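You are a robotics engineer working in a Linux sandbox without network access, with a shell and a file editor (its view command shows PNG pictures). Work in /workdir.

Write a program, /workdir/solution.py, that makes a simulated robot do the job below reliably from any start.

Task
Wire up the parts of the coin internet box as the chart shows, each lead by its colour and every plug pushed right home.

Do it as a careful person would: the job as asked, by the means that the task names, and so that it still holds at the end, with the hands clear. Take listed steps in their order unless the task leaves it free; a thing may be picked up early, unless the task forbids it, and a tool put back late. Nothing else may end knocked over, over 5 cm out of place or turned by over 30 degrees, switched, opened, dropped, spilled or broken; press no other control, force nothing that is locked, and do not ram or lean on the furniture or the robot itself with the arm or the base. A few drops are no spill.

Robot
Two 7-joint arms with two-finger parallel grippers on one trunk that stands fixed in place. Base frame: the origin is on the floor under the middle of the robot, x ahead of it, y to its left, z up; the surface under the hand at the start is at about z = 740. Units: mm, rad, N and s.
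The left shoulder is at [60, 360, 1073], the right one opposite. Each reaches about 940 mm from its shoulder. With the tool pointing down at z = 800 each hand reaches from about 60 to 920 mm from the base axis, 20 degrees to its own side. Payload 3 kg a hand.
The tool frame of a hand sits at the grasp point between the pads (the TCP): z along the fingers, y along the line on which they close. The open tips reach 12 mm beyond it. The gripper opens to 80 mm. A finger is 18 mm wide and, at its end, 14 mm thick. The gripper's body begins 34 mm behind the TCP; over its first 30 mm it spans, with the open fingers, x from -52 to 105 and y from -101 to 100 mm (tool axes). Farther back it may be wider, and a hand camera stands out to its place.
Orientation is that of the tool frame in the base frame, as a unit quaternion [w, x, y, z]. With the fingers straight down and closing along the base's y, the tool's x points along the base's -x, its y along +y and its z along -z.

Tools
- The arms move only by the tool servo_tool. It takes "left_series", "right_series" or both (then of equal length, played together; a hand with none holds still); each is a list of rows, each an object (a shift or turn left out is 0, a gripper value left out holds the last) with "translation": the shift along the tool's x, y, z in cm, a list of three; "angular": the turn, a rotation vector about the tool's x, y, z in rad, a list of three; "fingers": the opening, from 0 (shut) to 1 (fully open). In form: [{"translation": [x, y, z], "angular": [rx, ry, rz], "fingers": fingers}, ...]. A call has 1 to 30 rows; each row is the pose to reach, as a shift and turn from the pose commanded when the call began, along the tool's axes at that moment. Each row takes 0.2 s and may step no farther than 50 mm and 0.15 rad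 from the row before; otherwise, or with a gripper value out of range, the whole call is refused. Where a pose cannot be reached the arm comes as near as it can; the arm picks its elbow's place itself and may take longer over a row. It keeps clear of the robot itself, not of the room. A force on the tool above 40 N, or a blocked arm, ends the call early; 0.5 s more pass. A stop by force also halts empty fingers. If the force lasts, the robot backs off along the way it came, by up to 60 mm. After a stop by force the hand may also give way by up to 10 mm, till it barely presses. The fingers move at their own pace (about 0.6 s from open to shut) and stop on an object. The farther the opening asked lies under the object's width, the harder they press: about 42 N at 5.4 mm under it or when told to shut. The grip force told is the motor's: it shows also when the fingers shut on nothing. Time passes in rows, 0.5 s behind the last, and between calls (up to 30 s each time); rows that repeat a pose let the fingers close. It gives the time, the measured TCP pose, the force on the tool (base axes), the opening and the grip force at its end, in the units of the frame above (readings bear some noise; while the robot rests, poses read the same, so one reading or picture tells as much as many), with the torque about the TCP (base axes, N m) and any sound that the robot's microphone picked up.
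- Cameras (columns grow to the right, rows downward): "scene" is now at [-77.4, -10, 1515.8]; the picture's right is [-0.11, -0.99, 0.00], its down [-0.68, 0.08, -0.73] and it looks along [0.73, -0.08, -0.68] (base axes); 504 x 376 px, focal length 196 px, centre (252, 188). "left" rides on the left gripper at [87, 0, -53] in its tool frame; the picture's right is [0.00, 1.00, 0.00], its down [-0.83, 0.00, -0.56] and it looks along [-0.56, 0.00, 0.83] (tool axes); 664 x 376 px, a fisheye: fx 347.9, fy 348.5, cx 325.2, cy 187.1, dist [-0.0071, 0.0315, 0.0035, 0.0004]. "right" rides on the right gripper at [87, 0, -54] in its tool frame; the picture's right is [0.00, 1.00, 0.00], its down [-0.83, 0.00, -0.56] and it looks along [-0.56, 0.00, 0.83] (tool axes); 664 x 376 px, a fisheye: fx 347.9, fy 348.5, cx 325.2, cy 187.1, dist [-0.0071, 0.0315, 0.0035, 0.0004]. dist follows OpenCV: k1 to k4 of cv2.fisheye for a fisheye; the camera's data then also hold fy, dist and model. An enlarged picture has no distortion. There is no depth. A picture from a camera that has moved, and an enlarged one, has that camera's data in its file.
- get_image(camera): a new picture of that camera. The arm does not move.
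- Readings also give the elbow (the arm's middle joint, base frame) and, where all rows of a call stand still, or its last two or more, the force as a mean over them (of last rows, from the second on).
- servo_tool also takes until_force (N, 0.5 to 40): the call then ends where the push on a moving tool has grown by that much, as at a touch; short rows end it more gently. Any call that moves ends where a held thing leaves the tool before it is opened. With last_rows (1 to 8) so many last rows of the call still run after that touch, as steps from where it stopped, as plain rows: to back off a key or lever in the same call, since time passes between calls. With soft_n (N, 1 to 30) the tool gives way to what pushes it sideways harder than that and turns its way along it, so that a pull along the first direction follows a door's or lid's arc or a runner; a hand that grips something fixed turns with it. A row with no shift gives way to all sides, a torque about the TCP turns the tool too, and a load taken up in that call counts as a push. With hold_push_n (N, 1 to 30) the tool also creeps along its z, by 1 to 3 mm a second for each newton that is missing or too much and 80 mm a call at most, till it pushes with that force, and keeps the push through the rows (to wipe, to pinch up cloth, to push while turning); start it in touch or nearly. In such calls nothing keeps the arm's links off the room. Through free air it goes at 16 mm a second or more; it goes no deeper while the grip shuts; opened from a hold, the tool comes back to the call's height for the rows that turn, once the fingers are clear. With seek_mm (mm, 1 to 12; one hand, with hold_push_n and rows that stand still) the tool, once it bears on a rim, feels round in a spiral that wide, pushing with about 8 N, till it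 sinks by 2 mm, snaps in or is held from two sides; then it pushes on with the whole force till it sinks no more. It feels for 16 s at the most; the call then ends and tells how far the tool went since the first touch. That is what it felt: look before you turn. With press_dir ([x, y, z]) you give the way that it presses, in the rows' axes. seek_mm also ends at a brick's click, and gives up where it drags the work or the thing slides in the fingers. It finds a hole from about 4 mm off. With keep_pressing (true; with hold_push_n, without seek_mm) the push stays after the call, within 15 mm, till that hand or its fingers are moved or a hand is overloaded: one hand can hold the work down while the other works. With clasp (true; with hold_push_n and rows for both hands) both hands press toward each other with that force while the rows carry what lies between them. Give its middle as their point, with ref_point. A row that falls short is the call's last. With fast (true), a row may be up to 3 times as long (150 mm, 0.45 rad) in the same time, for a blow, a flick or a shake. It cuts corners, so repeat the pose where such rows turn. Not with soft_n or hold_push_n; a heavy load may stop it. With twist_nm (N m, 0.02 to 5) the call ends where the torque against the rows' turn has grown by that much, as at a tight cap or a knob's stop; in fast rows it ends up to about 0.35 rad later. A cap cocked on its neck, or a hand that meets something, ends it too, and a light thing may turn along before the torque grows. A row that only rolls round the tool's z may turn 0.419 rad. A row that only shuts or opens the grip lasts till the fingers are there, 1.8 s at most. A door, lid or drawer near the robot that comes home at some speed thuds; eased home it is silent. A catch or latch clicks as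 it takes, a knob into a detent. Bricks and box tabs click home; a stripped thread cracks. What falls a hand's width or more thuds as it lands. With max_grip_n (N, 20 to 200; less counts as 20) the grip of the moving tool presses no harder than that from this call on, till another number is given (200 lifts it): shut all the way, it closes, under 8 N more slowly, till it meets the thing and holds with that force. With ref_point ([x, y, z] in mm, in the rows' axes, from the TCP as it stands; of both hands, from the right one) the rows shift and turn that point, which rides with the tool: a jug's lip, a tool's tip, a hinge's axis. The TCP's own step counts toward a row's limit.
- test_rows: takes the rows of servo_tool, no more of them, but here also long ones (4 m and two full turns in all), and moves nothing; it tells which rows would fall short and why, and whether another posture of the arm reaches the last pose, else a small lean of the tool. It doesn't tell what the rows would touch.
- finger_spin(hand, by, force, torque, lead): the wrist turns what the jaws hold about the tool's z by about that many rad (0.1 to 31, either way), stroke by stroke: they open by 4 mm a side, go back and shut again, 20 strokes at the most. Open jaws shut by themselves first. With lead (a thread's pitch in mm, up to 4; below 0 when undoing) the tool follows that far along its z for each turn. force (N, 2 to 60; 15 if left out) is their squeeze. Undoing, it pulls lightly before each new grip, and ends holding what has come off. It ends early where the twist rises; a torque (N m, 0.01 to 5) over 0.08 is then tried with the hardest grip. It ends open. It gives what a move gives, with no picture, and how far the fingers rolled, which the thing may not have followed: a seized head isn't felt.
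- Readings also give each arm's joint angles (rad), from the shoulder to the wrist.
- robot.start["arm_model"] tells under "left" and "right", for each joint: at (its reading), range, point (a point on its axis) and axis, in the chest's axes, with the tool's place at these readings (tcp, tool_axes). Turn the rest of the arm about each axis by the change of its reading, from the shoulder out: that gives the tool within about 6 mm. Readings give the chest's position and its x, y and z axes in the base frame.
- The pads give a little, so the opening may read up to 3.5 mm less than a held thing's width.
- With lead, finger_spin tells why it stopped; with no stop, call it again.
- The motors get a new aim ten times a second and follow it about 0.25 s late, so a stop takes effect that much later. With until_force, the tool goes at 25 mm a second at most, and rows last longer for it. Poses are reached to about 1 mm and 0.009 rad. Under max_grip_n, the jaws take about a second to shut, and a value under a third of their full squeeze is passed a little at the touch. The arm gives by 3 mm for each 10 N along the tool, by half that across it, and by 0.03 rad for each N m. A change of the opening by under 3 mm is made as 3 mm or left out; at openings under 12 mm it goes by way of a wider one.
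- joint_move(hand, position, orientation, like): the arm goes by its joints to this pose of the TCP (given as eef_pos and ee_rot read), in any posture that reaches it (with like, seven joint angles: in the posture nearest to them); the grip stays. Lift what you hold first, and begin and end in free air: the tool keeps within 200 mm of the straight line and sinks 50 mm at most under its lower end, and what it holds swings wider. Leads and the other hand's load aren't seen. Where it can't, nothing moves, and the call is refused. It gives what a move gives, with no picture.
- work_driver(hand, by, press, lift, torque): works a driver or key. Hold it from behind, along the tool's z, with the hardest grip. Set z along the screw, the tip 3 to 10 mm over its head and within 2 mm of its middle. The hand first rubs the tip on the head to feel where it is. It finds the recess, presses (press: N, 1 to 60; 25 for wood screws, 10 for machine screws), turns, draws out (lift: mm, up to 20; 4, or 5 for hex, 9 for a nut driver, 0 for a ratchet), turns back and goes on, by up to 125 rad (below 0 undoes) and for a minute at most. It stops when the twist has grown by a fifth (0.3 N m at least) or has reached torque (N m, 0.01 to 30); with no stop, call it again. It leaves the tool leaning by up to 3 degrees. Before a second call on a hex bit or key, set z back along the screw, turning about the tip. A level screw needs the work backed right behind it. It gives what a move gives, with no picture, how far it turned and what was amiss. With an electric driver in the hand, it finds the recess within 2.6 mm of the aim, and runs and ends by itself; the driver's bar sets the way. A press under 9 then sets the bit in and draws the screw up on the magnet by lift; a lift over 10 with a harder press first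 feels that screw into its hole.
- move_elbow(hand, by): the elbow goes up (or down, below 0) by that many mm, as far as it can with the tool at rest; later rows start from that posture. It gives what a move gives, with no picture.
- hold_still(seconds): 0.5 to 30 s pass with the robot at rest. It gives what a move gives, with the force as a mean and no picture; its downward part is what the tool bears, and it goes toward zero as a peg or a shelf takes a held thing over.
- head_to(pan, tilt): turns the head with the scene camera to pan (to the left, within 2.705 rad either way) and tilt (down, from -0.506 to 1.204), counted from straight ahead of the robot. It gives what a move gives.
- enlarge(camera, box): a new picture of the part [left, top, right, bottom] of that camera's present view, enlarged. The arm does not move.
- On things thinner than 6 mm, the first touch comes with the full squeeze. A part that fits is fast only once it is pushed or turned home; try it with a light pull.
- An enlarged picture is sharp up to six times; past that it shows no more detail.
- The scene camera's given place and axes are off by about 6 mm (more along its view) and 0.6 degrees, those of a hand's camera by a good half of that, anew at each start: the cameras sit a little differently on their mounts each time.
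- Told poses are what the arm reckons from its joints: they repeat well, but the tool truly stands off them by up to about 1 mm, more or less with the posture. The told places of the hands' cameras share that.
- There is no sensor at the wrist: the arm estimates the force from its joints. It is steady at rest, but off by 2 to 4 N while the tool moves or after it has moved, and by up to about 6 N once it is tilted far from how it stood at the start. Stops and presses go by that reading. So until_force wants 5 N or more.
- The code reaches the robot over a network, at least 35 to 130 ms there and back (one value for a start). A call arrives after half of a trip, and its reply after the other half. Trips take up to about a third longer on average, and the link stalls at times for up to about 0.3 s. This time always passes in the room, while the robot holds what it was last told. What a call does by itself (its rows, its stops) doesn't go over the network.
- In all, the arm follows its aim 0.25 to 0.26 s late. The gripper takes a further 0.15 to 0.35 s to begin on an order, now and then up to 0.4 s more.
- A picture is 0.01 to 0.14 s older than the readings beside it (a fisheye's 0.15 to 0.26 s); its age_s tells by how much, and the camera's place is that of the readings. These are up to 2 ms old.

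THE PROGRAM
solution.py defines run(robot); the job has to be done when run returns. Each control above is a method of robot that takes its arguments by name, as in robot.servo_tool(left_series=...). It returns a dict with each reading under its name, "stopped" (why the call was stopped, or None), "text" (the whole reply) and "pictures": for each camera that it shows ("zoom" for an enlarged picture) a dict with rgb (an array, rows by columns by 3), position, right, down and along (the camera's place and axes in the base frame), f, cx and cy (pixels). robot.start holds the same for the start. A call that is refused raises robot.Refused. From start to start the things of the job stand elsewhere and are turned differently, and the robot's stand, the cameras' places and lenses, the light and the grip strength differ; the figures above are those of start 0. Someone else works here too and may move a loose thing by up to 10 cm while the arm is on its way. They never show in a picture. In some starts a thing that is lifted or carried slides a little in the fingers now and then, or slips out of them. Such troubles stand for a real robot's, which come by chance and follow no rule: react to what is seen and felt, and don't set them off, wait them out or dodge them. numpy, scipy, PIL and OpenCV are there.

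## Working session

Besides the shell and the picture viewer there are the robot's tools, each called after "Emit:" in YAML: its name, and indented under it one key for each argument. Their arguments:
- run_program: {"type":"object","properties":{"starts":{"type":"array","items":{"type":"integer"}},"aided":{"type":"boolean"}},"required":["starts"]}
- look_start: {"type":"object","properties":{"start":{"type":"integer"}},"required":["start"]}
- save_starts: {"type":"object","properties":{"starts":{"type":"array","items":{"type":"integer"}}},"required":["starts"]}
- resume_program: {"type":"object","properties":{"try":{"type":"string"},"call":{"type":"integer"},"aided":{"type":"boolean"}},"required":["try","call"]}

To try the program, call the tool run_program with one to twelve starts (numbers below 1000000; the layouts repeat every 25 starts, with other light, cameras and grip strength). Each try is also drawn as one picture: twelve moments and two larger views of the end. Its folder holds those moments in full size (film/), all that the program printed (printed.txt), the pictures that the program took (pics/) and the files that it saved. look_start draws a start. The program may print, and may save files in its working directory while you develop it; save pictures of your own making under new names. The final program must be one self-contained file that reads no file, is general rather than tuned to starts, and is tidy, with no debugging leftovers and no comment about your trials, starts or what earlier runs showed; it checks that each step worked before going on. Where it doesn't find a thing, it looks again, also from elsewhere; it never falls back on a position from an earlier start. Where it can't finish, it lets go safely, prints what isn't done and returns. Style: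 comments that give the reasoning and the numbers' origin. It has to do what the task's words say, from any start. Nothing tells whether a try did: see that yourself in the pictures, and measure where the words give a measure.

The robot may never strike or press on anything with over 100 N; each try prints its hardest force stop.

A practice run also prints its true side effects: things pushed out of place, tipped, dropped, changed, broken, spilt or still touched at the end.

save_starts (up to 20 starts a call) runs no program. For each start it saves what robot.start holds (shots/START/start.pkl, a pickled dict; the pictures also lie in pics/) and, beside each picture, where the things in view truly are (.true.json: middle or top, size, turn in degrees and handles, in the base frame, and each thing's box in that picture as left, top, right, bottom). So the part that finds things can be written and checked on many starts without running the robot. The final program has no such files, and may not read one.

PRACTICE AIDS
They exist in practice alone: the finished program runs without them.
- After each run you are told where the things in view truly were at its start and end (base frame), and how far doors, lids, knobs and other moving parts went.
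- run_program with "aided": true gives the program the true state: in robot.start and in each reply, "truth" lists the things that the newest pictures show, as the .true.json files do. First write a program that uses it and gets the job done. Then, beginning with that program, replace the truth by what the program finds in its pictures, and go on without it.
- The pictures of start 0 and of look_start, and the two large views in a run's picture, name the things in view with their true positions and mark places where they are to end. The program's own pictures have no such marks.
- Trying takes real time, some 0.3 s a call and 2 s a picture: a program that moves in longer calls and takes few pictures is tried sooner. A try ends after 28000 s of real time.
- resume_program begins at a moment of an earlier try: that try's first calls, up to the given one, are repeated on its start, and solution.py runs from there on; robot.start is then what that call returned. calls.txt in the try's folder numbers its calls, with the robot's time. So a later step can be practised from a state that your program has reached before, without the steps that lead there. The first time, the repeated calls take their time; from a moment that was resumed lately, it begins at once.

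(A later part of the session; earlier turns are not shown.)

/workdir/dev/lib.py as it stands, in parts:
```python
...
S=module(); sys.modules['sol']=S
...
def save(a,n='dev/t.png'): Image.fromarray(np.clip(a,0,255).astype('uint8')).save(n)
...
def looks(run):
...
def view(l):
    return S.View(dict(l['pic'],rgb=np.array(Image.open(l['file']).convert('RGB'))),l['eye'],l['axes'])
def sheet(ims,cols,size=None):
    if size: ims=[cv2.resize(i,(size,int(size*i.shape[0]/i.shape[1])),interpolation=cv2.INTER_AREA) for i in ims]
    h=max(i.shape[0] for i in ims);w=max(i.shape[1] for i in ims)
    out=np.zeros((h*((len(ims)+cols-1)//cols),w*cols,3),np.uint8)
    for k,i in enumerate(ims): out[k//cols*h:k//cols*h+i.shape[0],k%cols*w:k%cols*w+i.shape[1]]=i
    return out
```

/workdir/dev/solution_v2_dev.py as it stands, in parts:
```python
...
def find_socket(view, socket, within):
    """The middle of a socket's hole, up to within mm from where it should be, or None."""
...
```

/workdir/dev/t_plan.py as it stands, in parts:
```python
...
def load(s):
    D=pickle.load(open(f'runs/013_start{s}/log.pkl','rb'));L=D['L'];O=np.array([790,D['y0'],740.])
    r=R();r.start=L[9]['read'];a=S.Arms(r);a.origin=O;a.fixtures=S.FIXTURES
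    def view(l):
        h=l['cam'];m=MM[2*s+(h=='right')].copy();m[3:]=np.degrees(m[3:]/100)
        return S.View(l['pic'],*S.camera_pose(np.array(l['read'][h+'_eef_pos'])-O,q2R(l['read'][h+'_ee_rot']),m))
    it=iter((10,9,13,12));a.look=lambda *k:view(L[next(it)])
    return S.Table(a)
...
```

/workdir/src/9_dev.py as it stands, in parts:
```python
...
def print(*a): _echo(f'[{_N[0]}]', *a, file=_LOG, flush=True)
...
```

View /workdir/dev/t.png

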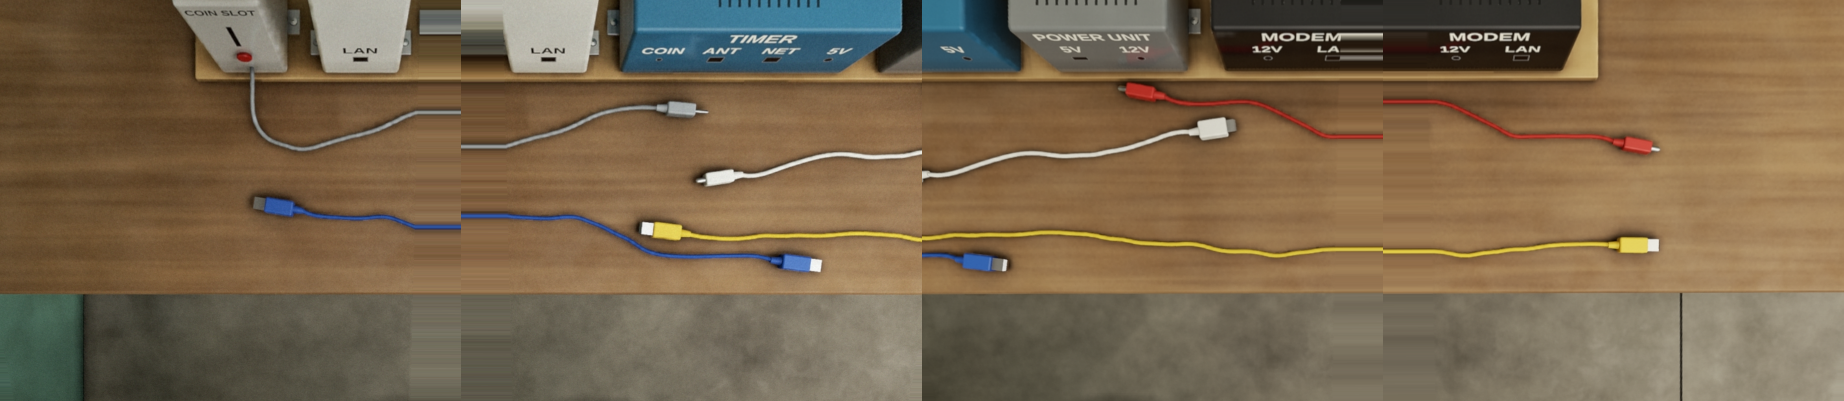

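Emit:
run_program:
  starts: [105,117,108,110,113,124,123,118,119,120,121,122]
  aided: true

```text
start 105: the program ran to its end; ended at 845 s after 380 calls; force stops 0; side effects: none; picture: runs/017_start105/film.png
truly, at the start (base frame, mm): blue lead middle [727.0, 55.0, 744.0]; blue plug middle [767.0, 206.0, 746.0], turned 6.0 degrees; blue plug middle [619.0, -68.0, 746.0], turned 132.0 degrees; yellow lead middle [748.0, -134.0, 743.0]; yellow plug middle [735.0, 162.0, 746.0], turned 8.0 degrees; yellow plug middle [750.0, -431.0, 746.0], turned -180.0 degrees; white lead middle [733.0, -150.0, 744.0]; white plug middle [772.0, 0.0, 747.0], turned -18.0 degrees; white plug middle [693.0, -300.0, 746.0], turned 164.0 degrees; red lead middle [645.0, -216.0, 743.0]; red plug middle [656.0, -61.0, 746.0], turned -5.0 degrees; red plug middle [633.0, -372.0, 746.0], turned 175.0 degrees; grey lead middle [725.0, 214.0, 746.0]; grey plug middle [690.0, 54.0, 746.0], turned 180.0 degrees
truly, at the end (base frame, mm): blue lead middle [693.0, 133.0, 769.0]; blue plug middle [777.0, 215.0, 783.0], turned -90.0 degrees; blue plug middle [777.0, 61.0, 783.0], turned -90.0 degrees; yellow lead middle [664.0, -197.0, 757.0]; yellow plug middle [777.0, 9.0, 783.0], turned -90.0 degrees; yellow plug middle [777.0, -380.0, 783.0], turned -90.0 degrees; white lead middle [699.0, -107.0, 763.0]; white plug middle [775.0, -43.0, 782.0], turned -90.0 degrees; white plug middle [775.0, -147.0, 783.0], turned -91.0 degrees; red lead middle [694.0, -268.0, 771.0]; red plug middle [776.0, -203.0, 783.0], turned -90.0 degrees; red plug middle [776.0, -320.0, 783.0], turned -90.0 degrees; grey lead middle [730.0, 221.0, 757.0]; grey plug middle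 [778.0, 113.0, 783.0], turned -90.0 degrees

start 117: the program ran to its end; ended at 795 s after 360 calls; force stops 1, the hardest at 54 N; side effects: none; picture: runs/017_start117/film.png
truly, at the start (base frame, mm): blue lead middle [610.0, 93.0, 743.0]; blue plug middle [618.0, 260.0, 746.0], turned -2.0 degrees; blue plug middle [603.0, -75.0, 746.0], turned 178.0 degrees; yellow lead middle [730.0, -228.0, 742.0]; yellow plug middle [684.0, 66.0, 746.0], turned 9.0 degrees; yellow plug middle [777.0, -522.0, 746.0], turned -171.0 degrees; white lead middle [740.0, -262.0, 743.0]; white plug middle [730.0, -106.0, 746.0], turned 4.0 degrees; white plug middle [736.0, -417.0, 747.0], turned 170.0 degrees; red lead middle [700.0, -377.0, 743.0]; red plug middle [665.0, -225.0, 746.0], turned 13.0 degrees; red plug middle [736.0, -528.0, 746.0], turned -167.0 degrees; grey lead middle [722.0, 206.0, 746.0]; grey plug middle [723.0, 58.0, 746.0], turned 176.0 degrees
truly, at the end (base frame, mm): blue lead middle [696.0, 86.0, 760.0]; blue plug middle [777.0, 165.0, 783.0], turned -90.0 degrees; blue plug middle [777.0, 11.0, 783.0], turned -90.0 degrees; yellow lead middle [671.0, -258.0, 758.0]; yellow plug middle [777.0, -41.0, 783.0], turned -90.0 degrees; yellow plug middle [777.0, -430.0, 783.0], turned -90.0 degrees; white lead middle [712.0, -169.0, 766.0]; white plug middle [776.0, -93.0, 783.0], turned 118.0 degrees; white plug middle [775.0, -196.0, 783.0], turned -92.0 degrees; red lead middle [703.0, -330.0, 766.0]; red plug middle [775.0, -253.0, 784.0], turned -90.0 degrees; red plug middle [776.0, -370.0, 783.0], turned -90.0 degrees; grey lead middle [732.0, 177.0, 759.0]; grey plug middle [778.0, 63.0, 783.0], turned -90.0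 degrees

start 108: the program ran to its end; ended at 1540 s after 779 calls; force stops 0; side effects: none; picture: runs/017_start108/film.png
truly, at the start (base frame, mm): blue lead middle [656.0, 199.0, 743.0]; blue plug middle [666.0, 366.0, 746.0], turned -3.0 degrees; blue plug middle [645.0, 31.0, 746.0], turned 177.0 degrees; yellow lead middle [599.0, -88.0, 742.0]; yellow plug middle [601.0, 209.0, 746.0], turned 0.0 degrees; yellow plug middle [597.0, -386.0, 746.0], turned 180.0 degrees; white lead middle [713.0, -203.0, 743.0]; white plug middle [707.0, -47.0, 746.0], turned 2.0 degrees; white plug middle [719.0, -358.0, 746.0], turned -178.0 degrees; red lead middle [758.0, -246.0, 743.0]; red plug middle [749.0, -90.0, 746.0], turned 3.0 degrees; red plug middle [766.0, -401.0, 746.0], turned -177.0 degrees; grey lead middle [744.0, 213.0, 745.0]; grey plug middle [740.0, 50.0, 746.0], turned -178.0 degrees
truly, at the end (base frame, mm): blue lead middle [693.0, 133.0, 769.0]; blue plug middle [777.0, 215.0, 783.0], turned -90.0 degrees; blue plug middle [777.0, 61.0, 783.0], turned -90.0 degrees; yellow lead middle [591.0, 10.0, 636.0]; yellow plug middle [777.0, 10.0, 782.0], turned -92.0 degrees; yellow plug middle [548.0, 11.0, 366.0], turned 75.0 degrees; white lead middle [740.0, -53.0, 787.0]; white plug middle [775.0, -43.0, 782.0], turned 91.0 degrees; white plug middle [775.0, -146.0, 783.0], turned -93.0 degrees; red lead middle [695.0, -260.0, 770.0]; red plug middle [776.0, -203.0, 783.0], turned -90.0 degrees; red plug middle [776.0, -320.0, 783.0], turned 39.0 degrees; grey lead middle [744.0, 213.0, 745.0]; grey plug middle [740.0, 50.0, 746.0], turned -178.0 degrees

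start 110: the program ran to its end; ended at 722 s after 311 calls; force stops 0; side effects: none; picture: runs/017_start110/film.png
truly, at the start (base frame, mm): blue lead middle [764.0, -56.0, 743.0]; blue plug middle [745.0, 109.0, 746.0], turned 13.0 degrees; blue plug middle [769.0, -223.0, 746.0], turned -177.0 degrees; yellow lead middle [602.0, -234.0, 742.0]; yellow plug middle [609.0, 64.0, 746.0], turned -1.0 degrees; yellow plug middle [595.0, -531.0, 746.0], turned 179.0 degrees; white lead middle [737.0, -189.0, 743.0]; white plug middle [719.0, -35.0, 746.0], turned 7.0 degrees; white plug middle [752.0, -344.0, 746.0], turned -174.0 degrees; red lead middle [673.0, -407.0, 743.0]; red plug middle [675.0, -252.0, 746.0], turned -1.0 degrees; red plug middle [669.0, -563.0, 746.0], turned 179.0 degrees; grey lead middle [719.0, 140.0, 746.0]; grey plug middle [695.0, -16.0, 746.0], turned 175.0 degrees
truly, at the end (base frame, mm): blue lead middle [692.0, 33.0, 771.0]; blue plug middle [777.0, 115.0, 783.0], turned -90.0 degrees; blue plug middle [777.0, -39.0, 783.0], turned -90.0 degrees; yellow lead middle [662.0, -294.0, 759.0]; yellow plug middle [777.0, -91.0, 783.0], turned -90.0 degrees; yellow plug middle [777.0, -480.0, 783.0], turned -91.0 degrees; white lead middle [693.0, -202.0, 769.0]; white plug middle [776.0, -143.0, 782.0], turned -168.0 degrees; white plug middle [775.0, -247.0, 783.0], turned -90.0 degrees; red lead middle [694.0, -368.0, 771.0]; red plug middle [776.0, -303.0, 783.0], turned -90.0 degrees; red plug middle [776.0, -420.0, 783.0], turned -90.0 degrees; grey lead middle [733.0, 128.0, 758.0]; grey plug middle [778.0, 13.0, 783.0], turned -91.0 degrees

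start 113: the program ran to its end; ended at 1012 s after 433 calls; force stops 0; side effects: none; picture: runs/017_start113/film.png
truly, at the start (base frame, mm): blue lead middle [677.0, 234.0, 743.0]; blue plug middle [670.0, 401.0, 746.0], turned 3.0 degrees; blue plug middle [683.0, 67.0, 746.0], turned -178.0 degrees; yellow lead middle [743.0, -119.0, 742.0]; yellow plug middle [744.0, 179.0, 746.0], turned -1.0 degrees; yellow plug middle [737.0, -415.0, 746.0], turned 169.0 degrees; white lead middle [716.0, -158.0, 743.0]; white plug middle [707.0, -3.0, 746.0], turned 3.0 degrees; white plug middle [722.0, -314.0, 746.0], turned -180.0 degrees; red lead middle [667.0, -237.0, 743.0]; red plug middle [675.0, -81.0, 746.0], turned -4.0 degrees; red plug middle [658.0, -392.0, 746.0], turned 176.0 degrees; grey lead middle [725.0, 252.0, 746.0]; grey plug middle [735.0, 103.0, 746.0], turned -176.0 degrees
truly, at the end (base frame, mm): blue lead middle [693.0, 133.0, 767.0]; blue plug middle [777.0, 215.0, 783.0], turned -88.0 degrees; blue plug middle [777.0, 61.0, 783.0], turned -90.0 degrees; yellow lead middle [657.0, -192.0, 756.0]; yellow plug middle [777.0, 9.0, 783.0], turned -90.0 degrees; yellow plug middle [777.0, -380.0, 783.0], turned -90.0 degrees; white lead middle [696.0, -103.0, 764.0]; white plug middle [775.0, -43.0, 782.0], turned -90.0 degrees; white plug middle [775.0, -147.0, 783.0], turned -90.0 degrees; red lead middle [698.0, -252.0, 766.0]; red plug middle [776.0, -203.0, 783.0], turned -91.0 degrees; red plug middle [775.0, -320.0, 782.0], turned -90.0 degrees; grey lead middle [732.0, 227.0, 756.0]; grey plug middle [778.0, 113.0, 783.0], turned -90.0 degrees

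start 124: the program ran to its end; ended at 603 s after 305 calls; force stops 0; side effects: piso blue lead a on the floor; piso blue lead b on the floor; picture: runs/017_start124/film.png
truly, at the start (base frame, mm): blue lead middle [623.0, 129.0, 746.0]; blue plug middle [658.0, 292.0, 746.0], turned -9.0 degrees; blue plug middle [551.0, -15.0, 727.0], turned 134.0 degrees; yellow lead middle [617.0, -210.0, 742.0]; yellow plug middle [596.0, 86.0, 746.0], turned 3.0 degrees; yellow plug middle [637.0, -507.0, 746.0], turned -176.0 degrees; white lead middle [720.0, -232.0, 743.0]; white plug middle [714.0, -76.0, 746.0], turned 2.0 degrees; white plug middle [726.0, -387.0, 746.0], turned -178.0 degrees; red lead middle [700.0, -346.0, 743.0]; red plug middle [669.0, -194.0, 746.0], turned 11.0 degrees; red plug middle [731.0, -499.0, 746.0], turned -169.0 degrees; grey lead middle [736.0, 196.0, 746.0]; grey plug middle [749.0, 46.0, 746.0], turned 175.0 degrees
truly, at the end (base frame, mm): blue lead middle [493.0, 536.0, 3.0]; blue plug middle [429.0, 384.0, 6.0], turned 143.0 degrees; blue plug middle [489.0, 698.0, 6.0], turned 17.0 degrees; yellow lead middle [657.0, -240.0, 757.0]; yellow plug middle [777.0, -41.0, 784.0], turned -90.0 degrees; yellow plug middle [777.0, -430.0, 783.0], turned -90.0 degrees; white lead middle [693.0, -149.0, 767.0]; white plug middle [776.0, -93.0, 782.0], turned -90.0 degrees; white plug middle [775.0, -197.0, 782.0], turned -89.0 degrees; red lead middle [695.0, -318.0, 770.0]; red plug middle [776.0, -253.0, 783.0], turned -90.0 degrees; red plug middle [776.0, -370.0, 783.0], turned -90.0 degrees; grey lead middle [733.0, 177.0, 758.0]; grey plug middle [778.0, 63.0, 783.0], turned -90.0 degrees

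start 123: the program ran to its end; ended at 647 s after 292 calls; force stops 0; side effects: none; picture: runs/017_start123/film.png
truly, at the start (base frame, mm): blue lead middle [684.0, 105.0, 743.0]; blue plug middle [679.0, 273.0, 746.0], turned 2.0 degrees; blue plug middle [688.0, -62.0, 746.0], turned -178.0 degrees; yellow lead middle [710.0, -294.0, 742.0]; yellow plug middle [751.0, 1.0, 746.0], turned -8.0 degrees; yellow plug middle [670.0, -589.0, 746.0], turned 172.0 degrees; white lead middle [768.0, -236.0, 743.0]; white plug middle [773.0, -80.0, 746.0], turned -2.0 degrees; white plug middle [764.0, -391.0, 746.0], turned 178.0 degrees; red lead middle [721.0, -325.0, 743.0]; red plug middle [749.0, -172.0, 746.0], turned -11.0 degrees; red plug middle [692.0, -478.0, 746.0], turned 169.0 degrees; grey lead middle [715.0, 197.0, 746.0]; grey plug middle [690.0, 43.0, 746.0], turned -178.0 degrees
truly, at the end (base frame, mm): blue lead middle [693.0, 83.0, 769.0]; blue plug middle [777.0, 165.0, 783.0], turned -90.0 degrees; blue plug middle [777.0, 11.0, 783.0], turned -90.0 degrees; yellow lead middle [657.0, -240.0, 755.0]; yellow plug middle [777.0, -41.0, 782.0], turned -90.0 degrees; yellow plug middle [777.0, -430.0, 783.0], turned -90.0 degrees; white lead middle [692.0, -151.0, 771.0]; white plug middle [775.0, -93.0, 782.0], turned -179.0 degrees; white plug middle [775.0, -197.0, 783.0], turned -89.0 degrees; red lead middle [694.0, -318.0, 772.0]; red plug middle [776.0, -253.0, 783.0], turned -89.0 degrees; red plug middle [776.0, -370.0, 783.0], turned -90.0 degrees; grey lead middle [733.0, 178.0, 759.0]; grey plug middle [778.0, 63.0, 783.0], turned -90.0 degrees

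start 118: the program ran to its end; ended at 864 s after 373 calls; force stops 0; side effects: none; picture: runs/017_start118/film.png
truly, at the start (base frame, mm): blue lead middle [734.0, -24.0, 743.0]; blue plug middle [689.0, 138.0, 746.0], turned 16.0 degrees; blue plug middle [767.0, -189.0, 746.0], turned -173.0 degrees; yellow lead middle [637.0, -195.0, 742.0]; yellow plug middle [643.0, 103.0, 746.0], turned -1.0 degrees; yellow plug middle [632.0, -492.0, 746.0], turned 179.0 degrees; white lead middle [731.0, -354.0, 744.0]; white plug middle [695.0, -202.0, 746.0], turned 12.0 degrees; white plug middle [766.0, -506.0, 746.0], turned -169.0 degrees; red lead middle [761.0, -409.0, 743.0]; red plug middle [777.0, -254.0, 746.0], turned -6.0 degrees; red plug middle [745.0, -564.0, 746.0], turned 176.0 degrees; grey lead middle [719.0, 107.0, 751.0]; grey plug middle [711.0, -40.0, 746.0], turned 171.0 degrees
truly, at the end (base frame, mm): blue lead middle [694.0, -18.0, 765.0]; blue plug middle [777.0, 65.0, 783.0], turned -89.0 degrees; blue plug middle [777.0, -89.0, 783.0], turned -90.0 degrees; yellow lead middle [657.0, -338.0, 756.0]; yellow plug middle [777.0, -141.0, 783.0], turned -90.0 degrees; yellow plug middle [777.0, -530.0, 783.0], turned -90.0 degrees; white lead middle [694.0, -253.0, 771.0]; white plug middle [776.0, -193.0, 783.0], turned -89.0 degrees; white plug middle [775.0, -297.0, 783.0], turned -90.0 degrees; red lead middle [694.0, -418.0, 770.0]; red plug middle [776.0, -353.0, 783.0], turned -90.0 degrees; red plug middle [776.0, -470.0, 783.0], turned -90.0 degrees; grey lead middle [729.0, 78.0, 768.0]; grey plug middle [778.0, -37.0, 783.0], turned -90.0 degrees

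start 119: the program ran to its end; ended at 1330 s after 605 calls; force stops 0; side effects: none; picture: runs/017_start119/film.png
truly, at the start (base frame, mm): blue lead middle [705.0, 166.0, 743.0]; blue plug middle [739.0, 330.0, 746.0], turned -11.0 degrees; blue plug middle [670.0, 2.0, 746.0], turned 169.0 degrees; yellow lead middle [689.0, -184.0, 742.0]; yellow plug middle [745.0, 108.0, 746.0], turned -11.0 degrees; yellow plug middle [634.0, -476.0, 746.0], turned 169.0 degrees; white lead middle [743.0, -207.0, 743.0]; white plug middle [760.0, -53.0, 746.0], turned -8.0 degrees; white plug middle [737.0, -362.0, 746.0], turned -179.0 degrees; red lead middle [708.0, -309.0, 743.0]; red plug middle [679.0, -157.0, 747.0], turned 11.0 degrees; red plug middle [735.0, -462.0, 746.0], turned -170.0 degrees; grey lead middle [732.0, 172.0, 747.0]; grey plug middle [718.0, 12.0, 746.0], turned 179.0 degrees
truly, at the end (base frame, mm): blue lead middle [693.0, 83.0, 768.0]; blue plug middle [777.0, 165.0, 783.0], turned -90.0 degrees; blue plug middle [777.0, 11.0, 783.0], turned -90.0 degrees; yellow lead middle [659.0, -231.0, 758.0]; yellow plug middle [777.0, -41.0, 783.0], turned -90.0 degrees; yellow plug middle [777.0, -430.0, 783.0], turned -89.0 degrees; white lead middle [692.0, -139.0, 772.0]; white plug middle [775.0, -93.0, 783.0], turned -91.0 degrees; white plug middle [775.0, -197.0, 783.0], turned -89.0 degrees; red lead middle [695.0, -319.0, 772.0]; red plug middle [776.0, -253.0, 783.0], turned -90.0 degrees; red plug middle [776.0, -370.0, 783.0], turned -90.0 degrees; grey lead middle [732.0, 175.0, 756.0]; grey plug middle [778.0, 63.0, 783.0], turned -90.0 degrees

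start 120: the program ran to its end; ended at 19 s after 22 calls; force stops 0; side effects: none; picture: runs/017_start120/film.png
truly, at the start (base frame, mm): blue lead middle [625.0, 119.0, 744.0]; blue plug middle [641.0, 285.0, 746.0], turned 1.0 degrees; blue plug middle [598.0, -45.0, 746.0], turned 172.0 degrees; yellow lead middle [617.0, -91.0, 742.0]; yellow plug middle [602.0, 204.0, 746.0], turned 8.0 degrees; yellow plug middle [610.0, -389.0, 746.0], turned 178.0 degrees; white lead middle [722.0, -266.0, 743.0]; white plug middle [731.0, -111.0, 746.0], turned -4.0 degrees; white plug middle [713.0, -421.0, 746.0], turned 176.0 degrees; red lead middle [638.0, -334.0, 743.0]; red plug middle [655.0, -179.0, 746.0], turned -7.0 degrees; red plug middle [619.0, -489.0, 746.0], turned 173.0 degrees; grey lead middle [723.0, 169.0, 745.0]; grey plug middle [696.0, 9.0, 746.0], turned -176.0 degrees
truly, at the end (base frame, mm): blue lead middle [625.0, 119.0, 744.0]; blue plug middle [641.0, 285.0, 746.0], turned 1.0 degrees; blue plug middle [598.0, -45.0, 746.0], turned 172.0 degrees; yellow lead middle [617.0, -91.0, 742.0]; yellow plug middle [602.0, 204.0, 746.0], turned 8.0 degrees; yellow plug middle [610.0, -389.0, 746.0], turned 178.0 degrees; white lead middle [722.0, -266.0, 743.0]; white plug middle [731.0, -111.0, 746.0], turned -4.0 degrees; white plug middle [713.0, -421.0, 746.0], turned 176.0 degrees; red lead middle [638.0, -334.0, 743.0]; red plug middle [655.0, -179.0, 746.0], turned -7.0 degrees; red plug middle [619.0, -489.0, 746.0], turned 173.0 degrees; grey lead middle [723.0, 169.0, 745.0]; grey plug middle [696.0, 9.0, 746.0], turned -176.0 degrees; wiring chart middle [1063.0, -226.0, 908.0], turned -74.0 degrees

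start 121: the program ran to its end; ended at 1258 s after 514 calls; force stops 2, the hardest at 48 N; side effects: none; picture: runs/017_start121/film.png
truly, at the start (base frame, mm): blue lead middle [735.0, 161.0, 743.0]; blue plug middle [717.0, 327.0, 746.0], turned 7.0 degrees; blue plug middle [754.0, -5.0, 746.0], turned -173.0 degrees; yellow lead middle [613.0, -177.0, 742.0]; yellow plug middle [628.0, 120.0, 746.0], turned -3.0 degrees; yellow plug middle [597.0, -474.0, 746.0], turned 177.0 degrees; white lead middle [708.0, -297.0, 743.0]; white plug middle [691.0, -142.0, 746.0], turned 6.0 degrees; white plug middle [725.0, -452.0, 746.0], turned -174.0 degrees; red lead middle [748.0, -398.0, 743.0]; red plug middle [740.0, -243.0, 746.0], turned 2.0 degrees; red plug middle [755.0, -554.0, 746.0], turned -178.0 degrees; grey lead middle [732.0, 106.0, 747.0]; grey plug middle [695.0, -55.0, 746.0], turned 173.0 degrees
truly, at the end (base frame, mm): blue lead middle [697.0, 27.0, 764.0]; blue plug middle [777.0, 115.0, 782.0], turned -90.0 degrees; blue plug middle [777.0, -39.0, 783.0], turned -90.0 degrees; yellow lead middle [657.0, -288.0, 755.0]; yellow plug middle [777.0, -91.0, 783.0], turned -90.0 degrees; yellow plug middle [777.0, -480.0, 782.0], turned -90.0 degrees; white lead middle [696.0, -199.0, 766.0]; white plug middle [776.0, -143.0, 783.0], turned -155.0 degrees; white plug middle [775.0, -247.0, 783.0], turned 90.0 degrees; red lead middle [694.0, -376.0, 783.0]; red plug middle [775.0, -304.0, 783.0], turned -86.0 degrees; red plug middle [775.0, -420.0, 784.0], turned -91.0 degrees; grey lead middle [728.0, 115.0, 757.0]; grey plug middle [778.0, 13.0, 783.0], turned -90.0 degrees

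start 122: the program ran to its end; ended at 1885 s after 934 calls; force stops 0; side effects: none; picture: runs/017_start122/film.png
truly, at the start (base frame, mm): blue lead middle [690.0, 258.0, 743.0]; blue plug middle [702.0, 425.0, 746.0], turned -4.0 degrees; blue plug middle [678.0, 91.0, 746.0], turned 176.0 degrees; yellow lead middle [621.0, -86.0, 742.0]; yellow plug middle [633.0, 211.0, 746.0], turned -2.0 degrees; yellow plug middle [610.0, -383.0, 746.0], turned 178.0 degrees; white lead middle [688.0, -176.0, 743.0]; white plug middle [675.0, -21.0, 746.0], turned 4.0 degrees; white plug middle [701.0, -331.0, 746.0], turned -176.0 degrees; red lead middle [750.0, -278.0, 743.0]; red plug middle [741.0, -122.0, 746.0], turned 3.0 degrees; red plug middle [759.0, -433.0, 746.0], turned -177.0 degrees; grey lead middle [754.0, 249.0, 746.0]; grey plug middle [745.0, 85.0, 746.0], turned -179.0 degrees
truly, at the end (base frame, mm): blue lead middle [658.0, 259.0, 760.0]; blue plug middle [777.0, 265.0, 783.0], turned -91.0 degrees; blue plug middle [658.0, 177.0, 748.0], turned 87.0 degrees; yellow lead middle [656.0, -140.0, 756.0]; yellow plug middle [777.0, 59.0, 783.0], turned -89.0 degrees; yellow plug middle [777.0, -330.0, 783.0], turned -91.0 degrees; white lead middle [693.0, -51.0, 772.0]; white plug middle [776.0, 7.0, 783.0], turned 123.0 degrees; white plug middle [775.0, -97.0, 783.0], turned -89.0 degrees; red lead middle [694.0, -218.0, 771.0]; red plug middle [776.0, -153.0, 783.0], turned -90.0 degrees; red plug middle [776.0, -270.0, 783.0], turned -90.0 degrees; grey lead middle [750.0, 267.0, 756.0]; grey plug middle [778.0, 163.0, 783.0], turned -90.0 degrees
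```

```bash
cd /workdir; cat dev/brief.sh dev/steps.sh dev/calls.sh; cut -c1-220 runs/017_start120/log.txt | tail -20; ls runs/017_start120/pics
```

```text
#!/bin/bash
# brief.sh RUN : one line per step
for d in /workdir/runs/$1_start*; do echo "== $(basename $d) steps $(grep -c 'STEP' $d/log.txt) $(tail -1 $d/log.txt)"; grep -E 'Setback|MISSING|Stopped|PLANNED|Not plugged|All nine|Error|text:|STEP (tug|press)|limit' $d/log.txt | cut -c1-${2:-170}; done
#!/bin/bash
# steps.sh RUN_startS [from] [to]: compact steps
grep -E 'STEP|Setback|PLANNED' /workdir/runs/$1/log.txt | sed 's/\.0\b//g; s/the force on the tool changed.*/asked/; s/; the commanded.*//; s/STEP //; s/, /,/g' | awk -v a=${2:-0} -v b=${3:-9999} '{n=substr($1,2)+0; if(n>=a&&n<=b) print}'
#!/bin/bash
# calls.sh RUN_startS from to
grep -v TABLE /workdir/runs/$1/log.txt | awk -v a=$2 -v b=$3 '{n=substr($1,2)+0; if(n>=a&&n<=b) print}' | sed "s/\.0\b//g; s/the force on the tool changed.*/asked/; s/, /,/g; s/   \. servo//; s/'until_force'/uf/; s/'max_grip_n'/mg/; s/ t [0-9.]* J.*//; s/([a-z]* hand)//; s/  */ /g" | cut -c1-${4:-130}
[1]    . servo ll 8  [579.9, 229.7, 346.3] F [0.2, -2.7, -0.1] o 80.1   t 2.2 J [0.1, 1.9, 0.2]
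[6]    . servo ll 8  [646.9, 249.9, 386.5] F [-0.8, -1.6, -0.6] o 80.1   t 5.2 J [-0.0, 1.3, 0.2]
[8]    . servo ll 9  [-169.7, 50.5, 277.6] F [-0.7, -1.8, -1.6] o 80.1   t 7.8 J [-0.2, 0.8, 0.7]
[11]    . servo ll 8  [-83.6, 130.5, 170.7] F [-1.2, -1.3, 0.2] o 80.1   t 11.1 J [-0.3, 0.5, 0.8]
[14]    . servo ll 7  [-86.3, 89.8, 191.7] F [-1.2, 0.4, -1.0] o 80.1   t 13.8 J [-0.2, 0.7, 0.8]
[17]    . servo ll 7  [-117.4, 119.5, 252.4] F [-0.3, 0.3, -1.5] o 80.1   t 16.4 J [-0.1, 0.9, 0.7]
[20]    . servo ll 5  [-129.1, 60.1, 209.5] F [-2.0, -0.4, -0.9] o 80.1   t 18.8 J [-0.3, 0.6, 0.9]
[22] Stopped: the sockets could not be measured
[22] Not plugged in: ANTENNA LAN, TIMER COIN, TIMER ANT, TIMER NET, TIMER 5V, POWER UNIT 5V, POWER UNIT 12V, MODEM 12V, MODEM LAN
[22] real 36
000_left.json
000_left.png
000_right.json
000_right.png
000_scene.json
000_scene.png
002_zoom.json
002_zoom.png
003_zoom.json
003_zoom.png
004_zoom.json
004_zoom.png
005_zoom.json
005_zoom.png
008_zoom.json
008_zoom.png
010_zoom.json
010_zoom.png
011_zoom.json
011_zoom.png
014_zoom.json
014_zoom.png
015_zoom.json
015_zoom.png
017_zoom.json
017_zoom.png
018_zoom.json
018_zoom.png
021_zoom.json
021_zoom.png
022_zoom.json
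022_zoom.png
024_zoom.json
024_zoom.png
025_zoom.json
025_zoom.png
```

```bash
cd /workdir; python3 - <<'EOF'
import sys; sys.path.insert(0,'dev')
from lib import *
F=sorted(glob.glob('runs/017_start120/pics/*_zoom.png'))
ims=[np.array(Image.open(f).convert('RGB')) for f in F[:11]]
save(sheet([cv2.resize(i,(400,int(400*i.shape[0]/i.shape[1]))) for i in ims],4))
L=looks('017_start120')
for l in L: print(l['n'],l['hand'],l['origin'].round(1),round(l['yaw'],2),l['mount'].round(1))
EOF
```

```text
7 right [  0.   0. 740.] 0.0 [-3.   0.8 -0.9  0.   0.  -0.1]
9 left [796.7 -12.2 740. ] 0.59 [-1.6 -1.3 -0.8 -0.  -0.  -0.2]
10 right [796.7 -12.2 740. ] 0.59 [-3.   0.8 -0.9  0.   0.  -0.1]
12 left [757.7 -17.5 739.7] 8.21 [-1.6 -1.3 -0.8 -0.  -0.  -0.2]
13 right [757.2 -17.5 739.7] 8.28 [-3.   0.5 -0.8  0.2  0.  -0.1]
15 left [755.7 -16.6 739.7] 8.11 [-1.6 -1.3 -0.8 -0.  -0.  -0.2]
16 right [755.7 -16.6 739.7] 8.11 [-3.2  1.  -1.  -0.1 -0.1 -0.1]
18 left [759.6 -17.5 739.7] 7.62 [-1.6 -1.3 -0.8 -0.  -0.  -0.2]
19 right [759.7 -17.5 739.7] 7.61 [-2.7  0.7 -0.9  0.   0.1 -0.1]
21 left [761.2 -17.2 739.8] 7.34 [-1.6 -1.3 -0.8 -0.  -0.  -0.2]
22 right [761.2 -17.2 739.8] 7.33 [-2.7  0.5 -0.8  0.1  0.1 -0.1]
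```

View /workdir/dev/t.png

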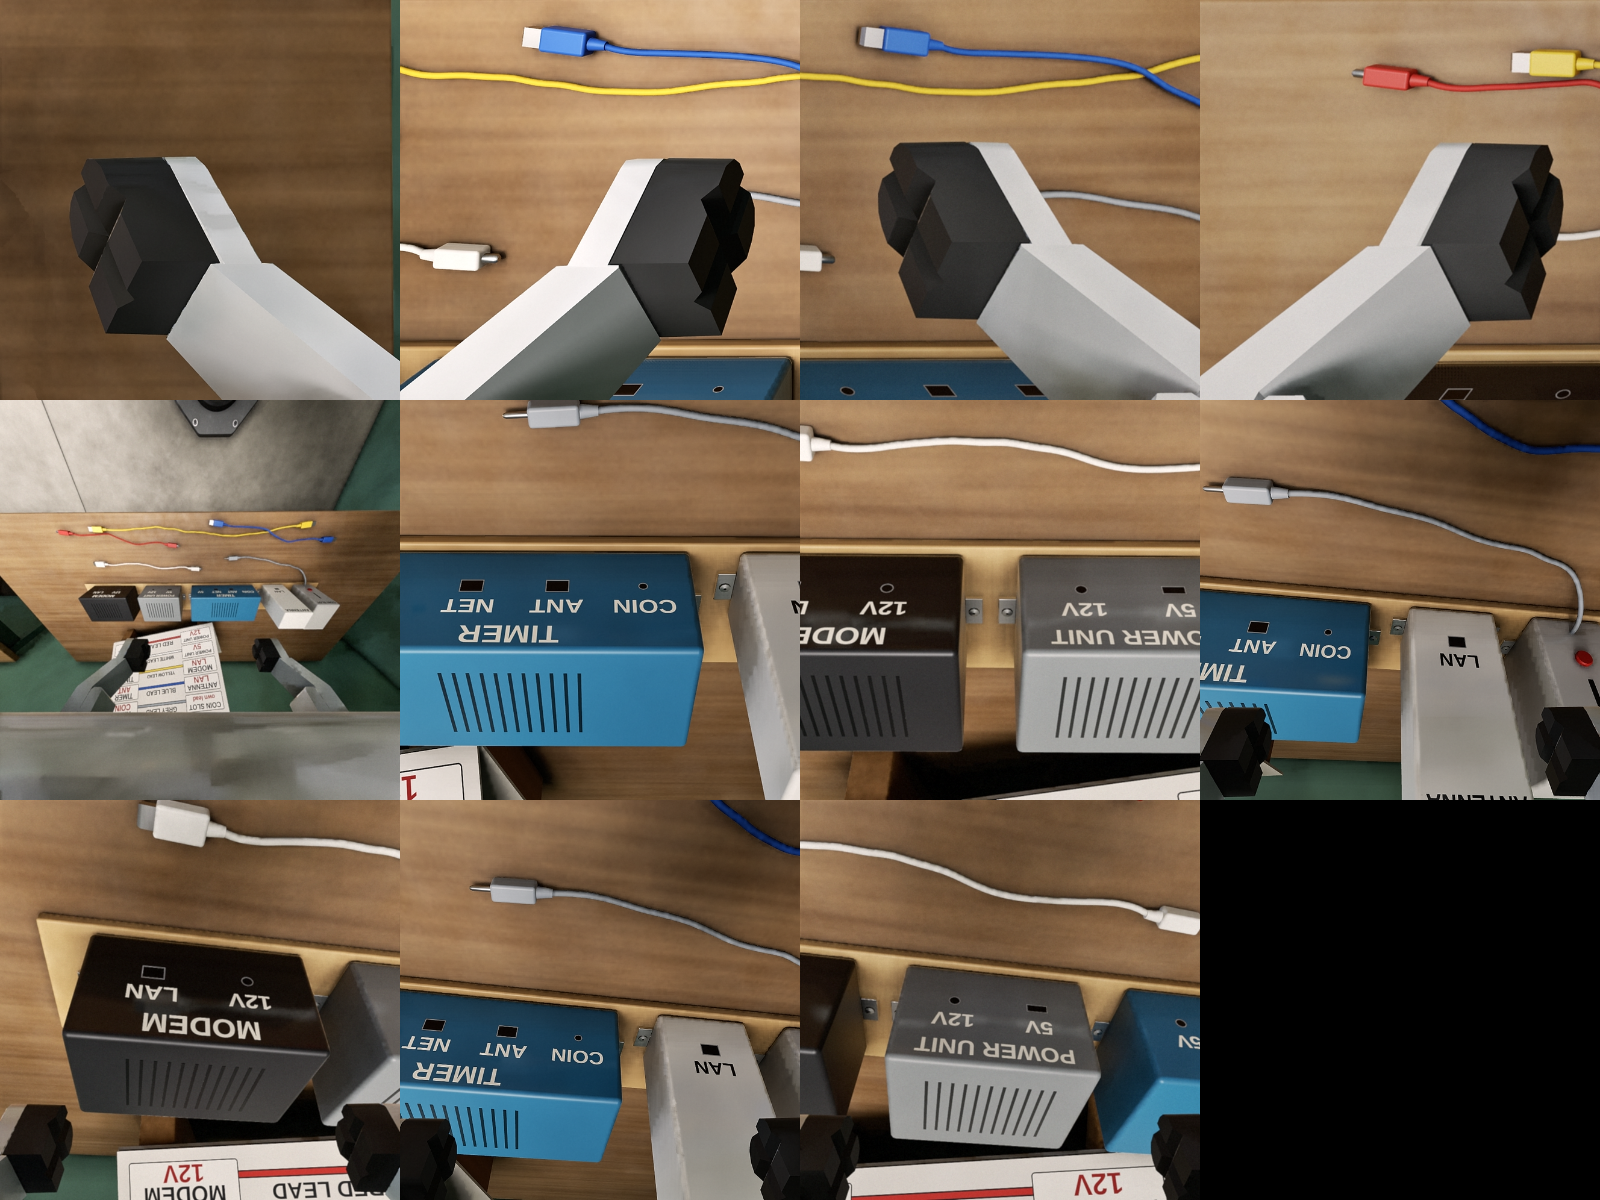

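```bash
cd /workdir; python3 - <<'EOF'
import sys; sys.path.insert(0,'dev')
from lib import *
import itertools
for run in ['017_start120']:
  L=looks(run)
  for l in L[1:3]:
    v=view(l)
    for s in S.SOCKETS:
        p=S.find_socket(v,s,(16,10))
        if p is not None: print(l['hand'],s.name,(p-(0,s.y,43)).round(1))
# rough frames over all runs
for d in sorted(glob.glob('runs/01[567]_start*')):
    L=pickle.load(open(d+'/log.pkl','rb'))
    l=[l for l in L if l['origin'][0]>0][0]
    print(d[5:],(l['origin'][0]-790).round(1),round((l['origin'][1]+15+25)%50-25,1),round(l['yaw'],1),end=' | ')
EOF
```

```text
right POWER UNIT 12V [ 0.  -1.2 -9.6]
right MODEM 12V [0.  0.3 6.6]
015_start0 5.7 -0.0 -0.0 | 015_start11 5.8 2.5 -0.1 | 015_start2 2.4 1.1 0.0 | 015_start23 6.5 0.9 0.0 | 015_start24 6.8 1.5 0.2 | 015_start3 7.4 2.4 0.0 | 015_start4 1.7 -1.1 0.6 | 015_start5 4.4 2.6 0.2 | 016_start101 5.9 -0.1 -0.3 | 016_start106 7.3 -0.0 0.2 | 016_start107 4.5 -1.3 -0.0 | 016_start108 4.9 1.3 0.1 | 016_start109 5.0 -2.2 0.7 | 016_start110 0.7 -0.8 -0.0 | 016_start112 4.7 0.5 0.1 | 016_start113 5.6 0.1 -0.1 | 016_start114 4.4 1.6 -0.0 | 016_start115 4.8 -0.7 -0.2 | 016_start116 2.2 1.9 -0.0 | 016_start117 4.6 -0.9 -0.2 | 017_start105 4.8 0.3 -0.2 | 017_start108 4.9 1.3 0.1 | 017_start110 0.1 -0.2 0.0 | 017_start113 6.7 1.5 0.0 | 017_start117 4.1 -0.9 -0.0 | 017_start118 6.3 0.4 0.2 | 017_start119 4.0 -1.4 0.2 | 017_start120 6.7 2.8 0.6 | 017_start121 6.7 2.1 0.1 | 017_start122 0.7 2.8 0.5 | 017_start123 7.1 1.0 -0.1 | 017_start124 6.4 0.4 0.1 | 
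```

```bash
cd /workdir; grep -E 'TABLE' runs/017_start124/log.txt | head -3 | cut -c1-250; dev/steps.sh 017_start124 0 70; dev/calls.sh 017_start124 17 50
```

```text
[21] TABLE b(-130,306|80|1.1) g(-40,64|-95|0.8) r(-58,-482|-79|0.9) r(-122,-178|101|0.9) wU(-64,-371|-88|1.1) w(-76,-64|91|0.9) y(-154,-489|-85|0.9) y(-193,99|92|1.1) MISSING | 
[44] TABLE g(-41,63|-96|0.8) r(-58,-482|-79|0.9) r(-122,-177|101|0.9) wU(-63,-371|-87|1.1) w(-76,-63|92|0.9) y(-153,-489|-86|0.9) y(-192,98|93|1.1) MISSING | 
[62] TABLE g(-40,64|-95|0.7) r(-58,-482|-79|0.9) r(-122,-177|101|0.9) wU(-125,-107|-73|1.0) w(-159,194|72|1.0) y(-153,-489|-86|0.9) y(-192,98|93|1.1) MISSING | 
[24] tug blue left [-220,21] 0 pose [-165,126,13,-120,0] o 24 c 3.3 [-128,324,16,-101,0]
[47] fetch white left [-76,-61] 93 pose [-76,-61,23,3,25] o 64 c -7.2 [-160,192,23,-22,25]
[65] plug in red right [-121,-178] 101 pose [-120,-182,17,101,25] o 28 c 0 POWER UNIT 12V
[17] ll 9 [-126.1,174,399.3] F [-0.1,0.3,0.1] o 80 
[22] r 3 [-230.3,-415.1,399.6] F [1.3,0.4,-1.1] o 80 
[23] l 7 [-131.5,132,232.8] F [0.5,-0.7,0.4] o 80 
[24] STEP tug blue left [-220,21] 0 pose [-165,126,13,-120,0] o 24 c 3.3 [-128,324,16,-101,0]
[26] l 19 [-200.1,126.4,215.4] F [-0.7,-0.9,0.8] o 24.2 
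[27] l 6 [-164.9,126.5,28.6] F [0.1,0,0.4] o 24.2 
[28] l 8 {uf: 7} [-164.6,126.5,12.4] F [0.1,-0.3,-0.3] o 24.2 
[29] l 1 {mg: 20} [-164.6,126.5,12.4] F [-0.2,-0.8,0] o 3.1 
[30] l 14 {uf: 12} [-128.8,323.7,25.3] F [0.1,-0.1,0.8] o 3.1 
[31] l 5 {uf: 7} [-128.1,324.1,16.3] F [0.2,-0.3,0.2] o 3.1 
[32] l 1 {mg: 200} [-128.2,324,16.2] F [0.1,-0.5,0.4] o 24.2 
[33] l 5 {uf: 12} [-138.2,324.1,79.3] F [0.7,0.3,-0.5] o 24.2 thud,thud 
[34] l 5 {uf: 12} [-148,324.9,214.7] F [0.5,-0.6,-1] o 80 
[35] ll 16 [-125.9,173.8,399.7] F [0.5,-0.3,-0.2] o 80 
[40] ll 6 [-219,173.6,307.5] F [0.9,0.5,-0.5] o 80 
[45] r 3 [-230.7,-415.5,400.4] F [-1.3,0.1,-1.3] o 80 
[46] l 10 [-108.6,-63.6,232] F [0.9,0.6,0.2] o 80 
[47] STEP fetch white left [-76,-61] 93 pose [-76,-61,23,3,25] o 64 c -7.2 [-160,192,23,-22,25]
[49] l 6 [-137.2,-61.8,215.4] F [1.7,-1.1,-0.6] o 64 
[50] l 6 [-75.4,-61.5,39.6] F [0.2,-0.8,0.3] o 64 
```

```bash
cd /workdir; dev/steps.sh 017_start108 | cut -c1-150; cat dev/mosaic.py
```

```text
[24] fetch white right [-70,-394] -88 pose [-71,-395,23,2,25] o 64 c -7.2 [-184,-636,23,22,25]
[44] plug in yellow right [-188,174] 90 pose [-188,170,17,90,25] o 31 c 0 TIMER NET
[67] fetch red right [-41,-125] 92 pose [-41,-125,23,2,25] o 64 c -3.1 [-120,-108,23,-22,25]
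[85] plug in red right [-119,-110] 76 pose [-120,-113,17,76,25] o 28 c 0 POWER UNIT 12V
[111] plug in white right [-185,-641] -77 pose [-186,-637,17,-77,25] o 33 c 0 POWER UNIT 5V
[135] plug in blue left [-123,329] 86 pose [-123,319,18,86,31] o 31 c 1 ANTENNA LAN
[158] fetch grey left [-49,17] -88 pose [-49,17,23,-5,25] o 64 c -4.6 [-144,47,23,15,25]
[162] Setback: the fingers landed on something by the grey lead
[172] fetch grey right [-50,18] -88 pose [-51,18,24,2,29] o 64 c -2.9 [-145,47,24,22,29]
[175] Setback: an arm fell short
[176] Setback: an arm fell short
[186] plug in white right [-158,-305] -53 pose [-162,-300,20,-53,28] o 20 c 1.6 TIMER 5V
[201] Setback: stopped in row 2 (right hand): asked
[211] plug in red right [-52,-412] -36 pose [-55,-410,17,-24,25] o 34 c 0.5 MODEM 12V
[235] tug blue left [-145,-28] -64 pose [-163,9,13,-64,0] o 24 c 0.6 [-160,60,16,-94,0]
[253] fetch blue left [-161,18] -60 pose [-161,18,23,30,25] o 64 c 0.2 [-136,12,23,30,25]
[271] fetch blue left [-136,8] -54 pose [-136,8,23,43,25] o 64 c 0.8 [-137,36,23,43,25]
[289] fetch blue left [-137,34] -47 pose [-137,33,23,43,25] o 64 c 0.3 [-160,24,23,43,25]
[307] fetch grey right [-50,18] -88 pose [-50,17,23,-5,25] o 64 c 2.3 [-152,83,23,15,25]
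[311] Setback: the fingers landed on something by the grey lead
[324] fetch blue right [-166,15] -61 pose [-167,15,23,29,25] o 64 c 2.2 [-152,36,23,29,25]
[342] fetch blue right [-146,30] -49 pose [-146,30,23,41,25] o 64 c 2.3 [-128,48,23,41,25]
[360] fetch blue left [-123,42] -39 pose [-123,42,23,51,25] o 64 c 0.3 [-144,60,23,51,25]
[378] fetch blue left [-157,44] -55 pose [-158,44,23,35,25] o 64 c 0.3 [-136,60,23,35,25]
[396] fetch grey left [-49,18] -87 pose [-50,18,24,-4,29] o 64 c 5.3 [-145,107,24,15,29]
[400] Setback: the fingers landed on something by the grey lead
[410] plug in blue left [-148,40] -51 pose [-151,43,17,-51,25] o 31 c 0 TIMER ANT
[435] fetch grey right [-49,18] -89 pose [-51,17,24,-6,29] o 64 c 10.1 [-185,83,24,15,29]
[439] Setback: the fingers landed on something by the grey lead
[452] fetch grey left [-49,18] -87 pose [-52,17,24,-177,-33] o 64 c 12.3 [-187,83,24,-158,-33]
[454] Setback: the left hand's way is not clear
[462] fetch grey left [-49,18] -88 pose [-51,18,24,2,33] o 64 c 14.1 [-186,83,24,22,33]
[464] Setback: the left hand's way is not clear
[472] fetch grey right [-49,18] -88 pose [-52,18,24,182,-33] o 64 c 19.2 [-187,83,24,202,-33]
[473] Setback: the grey lead is out of the right arm's reach
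[481] fetch grey right [-50,18] -88 pose [-52,18,24,2,33] o 64 c 23.1 [-186,83,24,22,33]
[484] Setback: an arm fell short
[485] Setback: an arm fell short
[495] fetch grey left [-49,18] -88 pose [-51,18,24,-5,33] o 64 c 25.6 [-186,83,24,15,33]
[499] Setback: the fingers landed on something by the grey lead
[509] fetch grey left [-49,18] -87 pose [-52,17,24,-184,-33] o 64 c 24.7 [-187,83,24,-165,-33]
[510] Setback: the grey lead is out of the left arm's reach
[518] fetch grey right [-49,18] -88 pose [-52,18,24,175,-33] o 64 c 26.7 [-187,83,24,195,-33]
[519] Setback: the grey lead is out of the right arm's reach
[527] fetch grey right [-49,17] -88 pose [-51,17,24,-5,33] o 64 c 30.7 [-186,83,24,15,33]
[531] Setback: the fingers landed on something by the grey lead
[544] fetch grey left [-49,18] -88 pose [-55,18,24,-178,-36] o 64 c 32.7 [-189,82,24,-158,-36]
[548] Setback: the fingers landed on something by the grey lead
[558] fetch grey right [-50,17] -88 pose [-55,17,24,182,-36] o 64 c 34.7 [-189,82,24,202,-36]
[559] Setback: the grey lead is out of the right arm's reach
[567] fetch grey left [-49,18] -88 pose [-49,17,23,-12,25] o 64 c 37.3 [-184,83,23,8,25]
[571] Setback: the fingers landed on something by the grey lead
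[581] fetch grey left [-50,18] -88 pose [-55,18,24,-185,-36] o 64 c 41.2 [-189,82,24,-165,-36]
[582] Setback: the grey lead is out of the left arm's reach
[590] fetch grey right [-49,18] -89 pose [-55,17,24,174,-36] o 64 c 43.1 [-189,82,24,195,-36]
[591] Setback: the grey lead is out of the right arm's reach
[599] fetch grey right [-50,18] -88 pose [-50,17,23,-12,25] o 64 c 45.3 [-184,83,23,8,25]
[603] Setback: the fingers landed on something by the grey lead
[613] fetch grey left [-49,18] -87 pose [-51,17,24,-11,29] o 64 c 47.7 [-185,83,24,8,29]
[617] Setback: the fingers landed on something by the grey lead
[627] fetch grey right [-50,18] -89 pose [-51,17,24,-13,29] o 64 c 51.5 [-185,83,24,8,29]
[631] Setback: the fingers landed on something by the grey lead
[641] fetch grey left [-49,18] -87 pose [-55,17,24,3,35] o 64 c 53.9 [-189,82,24,22,35]
[645] Setback: the fingers landed on something by the grey lead
[655] fetch grey left [-49,18] -87 pose [-52,17,24,-191,-33] o 64 c 56 [-187,83,24,-172,-33]
[656] Setback: the grey lead is out of the left arm's reach
[664] fetch grey right [-50,18] -88 pose [-53,17,24,168,-33] o 64 c 57.9 [-187,83,24,188,-33]
[665] Setback: the grey lead is out of the right arm's reach
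[673] fetch grey left [-49,18] -87 pose [-49,17,23,-4,25] o 64 c 61.9 [-184,83,23,15,25]
[677] Setback: the fingers landed on something by the grey lead
[687] fetch grey right [-49,18] -89 pose [-51,18,24,1,29] o 64 c 63.6 [-185,83,24,22,29]
[690] Setback: an arm fell short
[691] Setback: an arm fell short
[701] fetch grey left [-49,18] -87 pose [-52,18,24,-177,-33] o 64 c 66.3 [-187,83,24,-158,-33]
[703] Setback: the left hand's way is not clear
[711] fetch grey right [-50,17] -88 pose [-52,17,24,182,-33] o 64 c 68.2 [-187,83,24,202,-33]
[712] Setback: the grey lead is out of the right arm's reach
[720] fetch grey right [-49,18] -89 pose [-50,17,23,-6,25] o 64 c 71.8 [-184,83,23,15,25]
[724] Setback: the fingers landed on something by the grey lead
[737] fetch grey left [-49,18] -88 pose [-52,17,24,-12,33] o 64 c 77.1 [-186,83,24,8,33]
[741] Setback: the fingers landed on something by the grey lead
[751] fetch grey left [-50,18] -88 pose [-55,18,24,-192,-36] o 64 c 76.5 [-189,82,24,-172,-36]
[752] Setback: the grey lead is out of the left arm's reach
[760] fetch grey right [-49,18] -89 pose [-55,17,24,167,-36] o 64 c 78.4 [-189,82,24,188,-36]
[761] Setback: the grey lead is out of the right arm's reach
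[769] fetch grey right [-50,18] -88 pose [-55,18,24,2,35] o 64 c 84.8 [-189,82,24,22,35]
[773] Setback: the fingers landed on something by the grey lead
from lib import *
# mosaic.py RUN n1 n2 ... : the survey nearest before each call number, rectified
def mosaic(L,n):
    Q=[l for l in L if l['span']==185 and l['n']<=n and l['eye'][2]>430][-4:]
    out=None
    for l in Q:
        sh=S.Sheet(view(l),np.array([-105,-90,6.]),(0,-1,0),(-1,0,0),(1060,290),0.8)
        w=np.where(sh.seen,1/(1+np.abs(sh.points[...,1]-l['target'][1])),0)
        if out is None: out,W=sh.rgb.copy(),w
        else: out[w>W]=sh.rgb[w>W];W=np.maximum(W,w)
    out=np.clip(out*120/np.median(out[...,0]),0,255).astype('uint8');cv2.putText(out,f'{Q[0]["run"]} {Q[-1]["n"]}',(5,350),0,.7,(255,255,0),2);return out
if __name__=='__main__':
    ims=[]
    for a in sys.argv[1:]:
        if 'start' in a: L=looks(a)
        else: ims.append(mosaic(L,int(a)))
    save(sheet(ims,1 if len(ims)<4 else 2,None if len(ims)<4 else 900))
```

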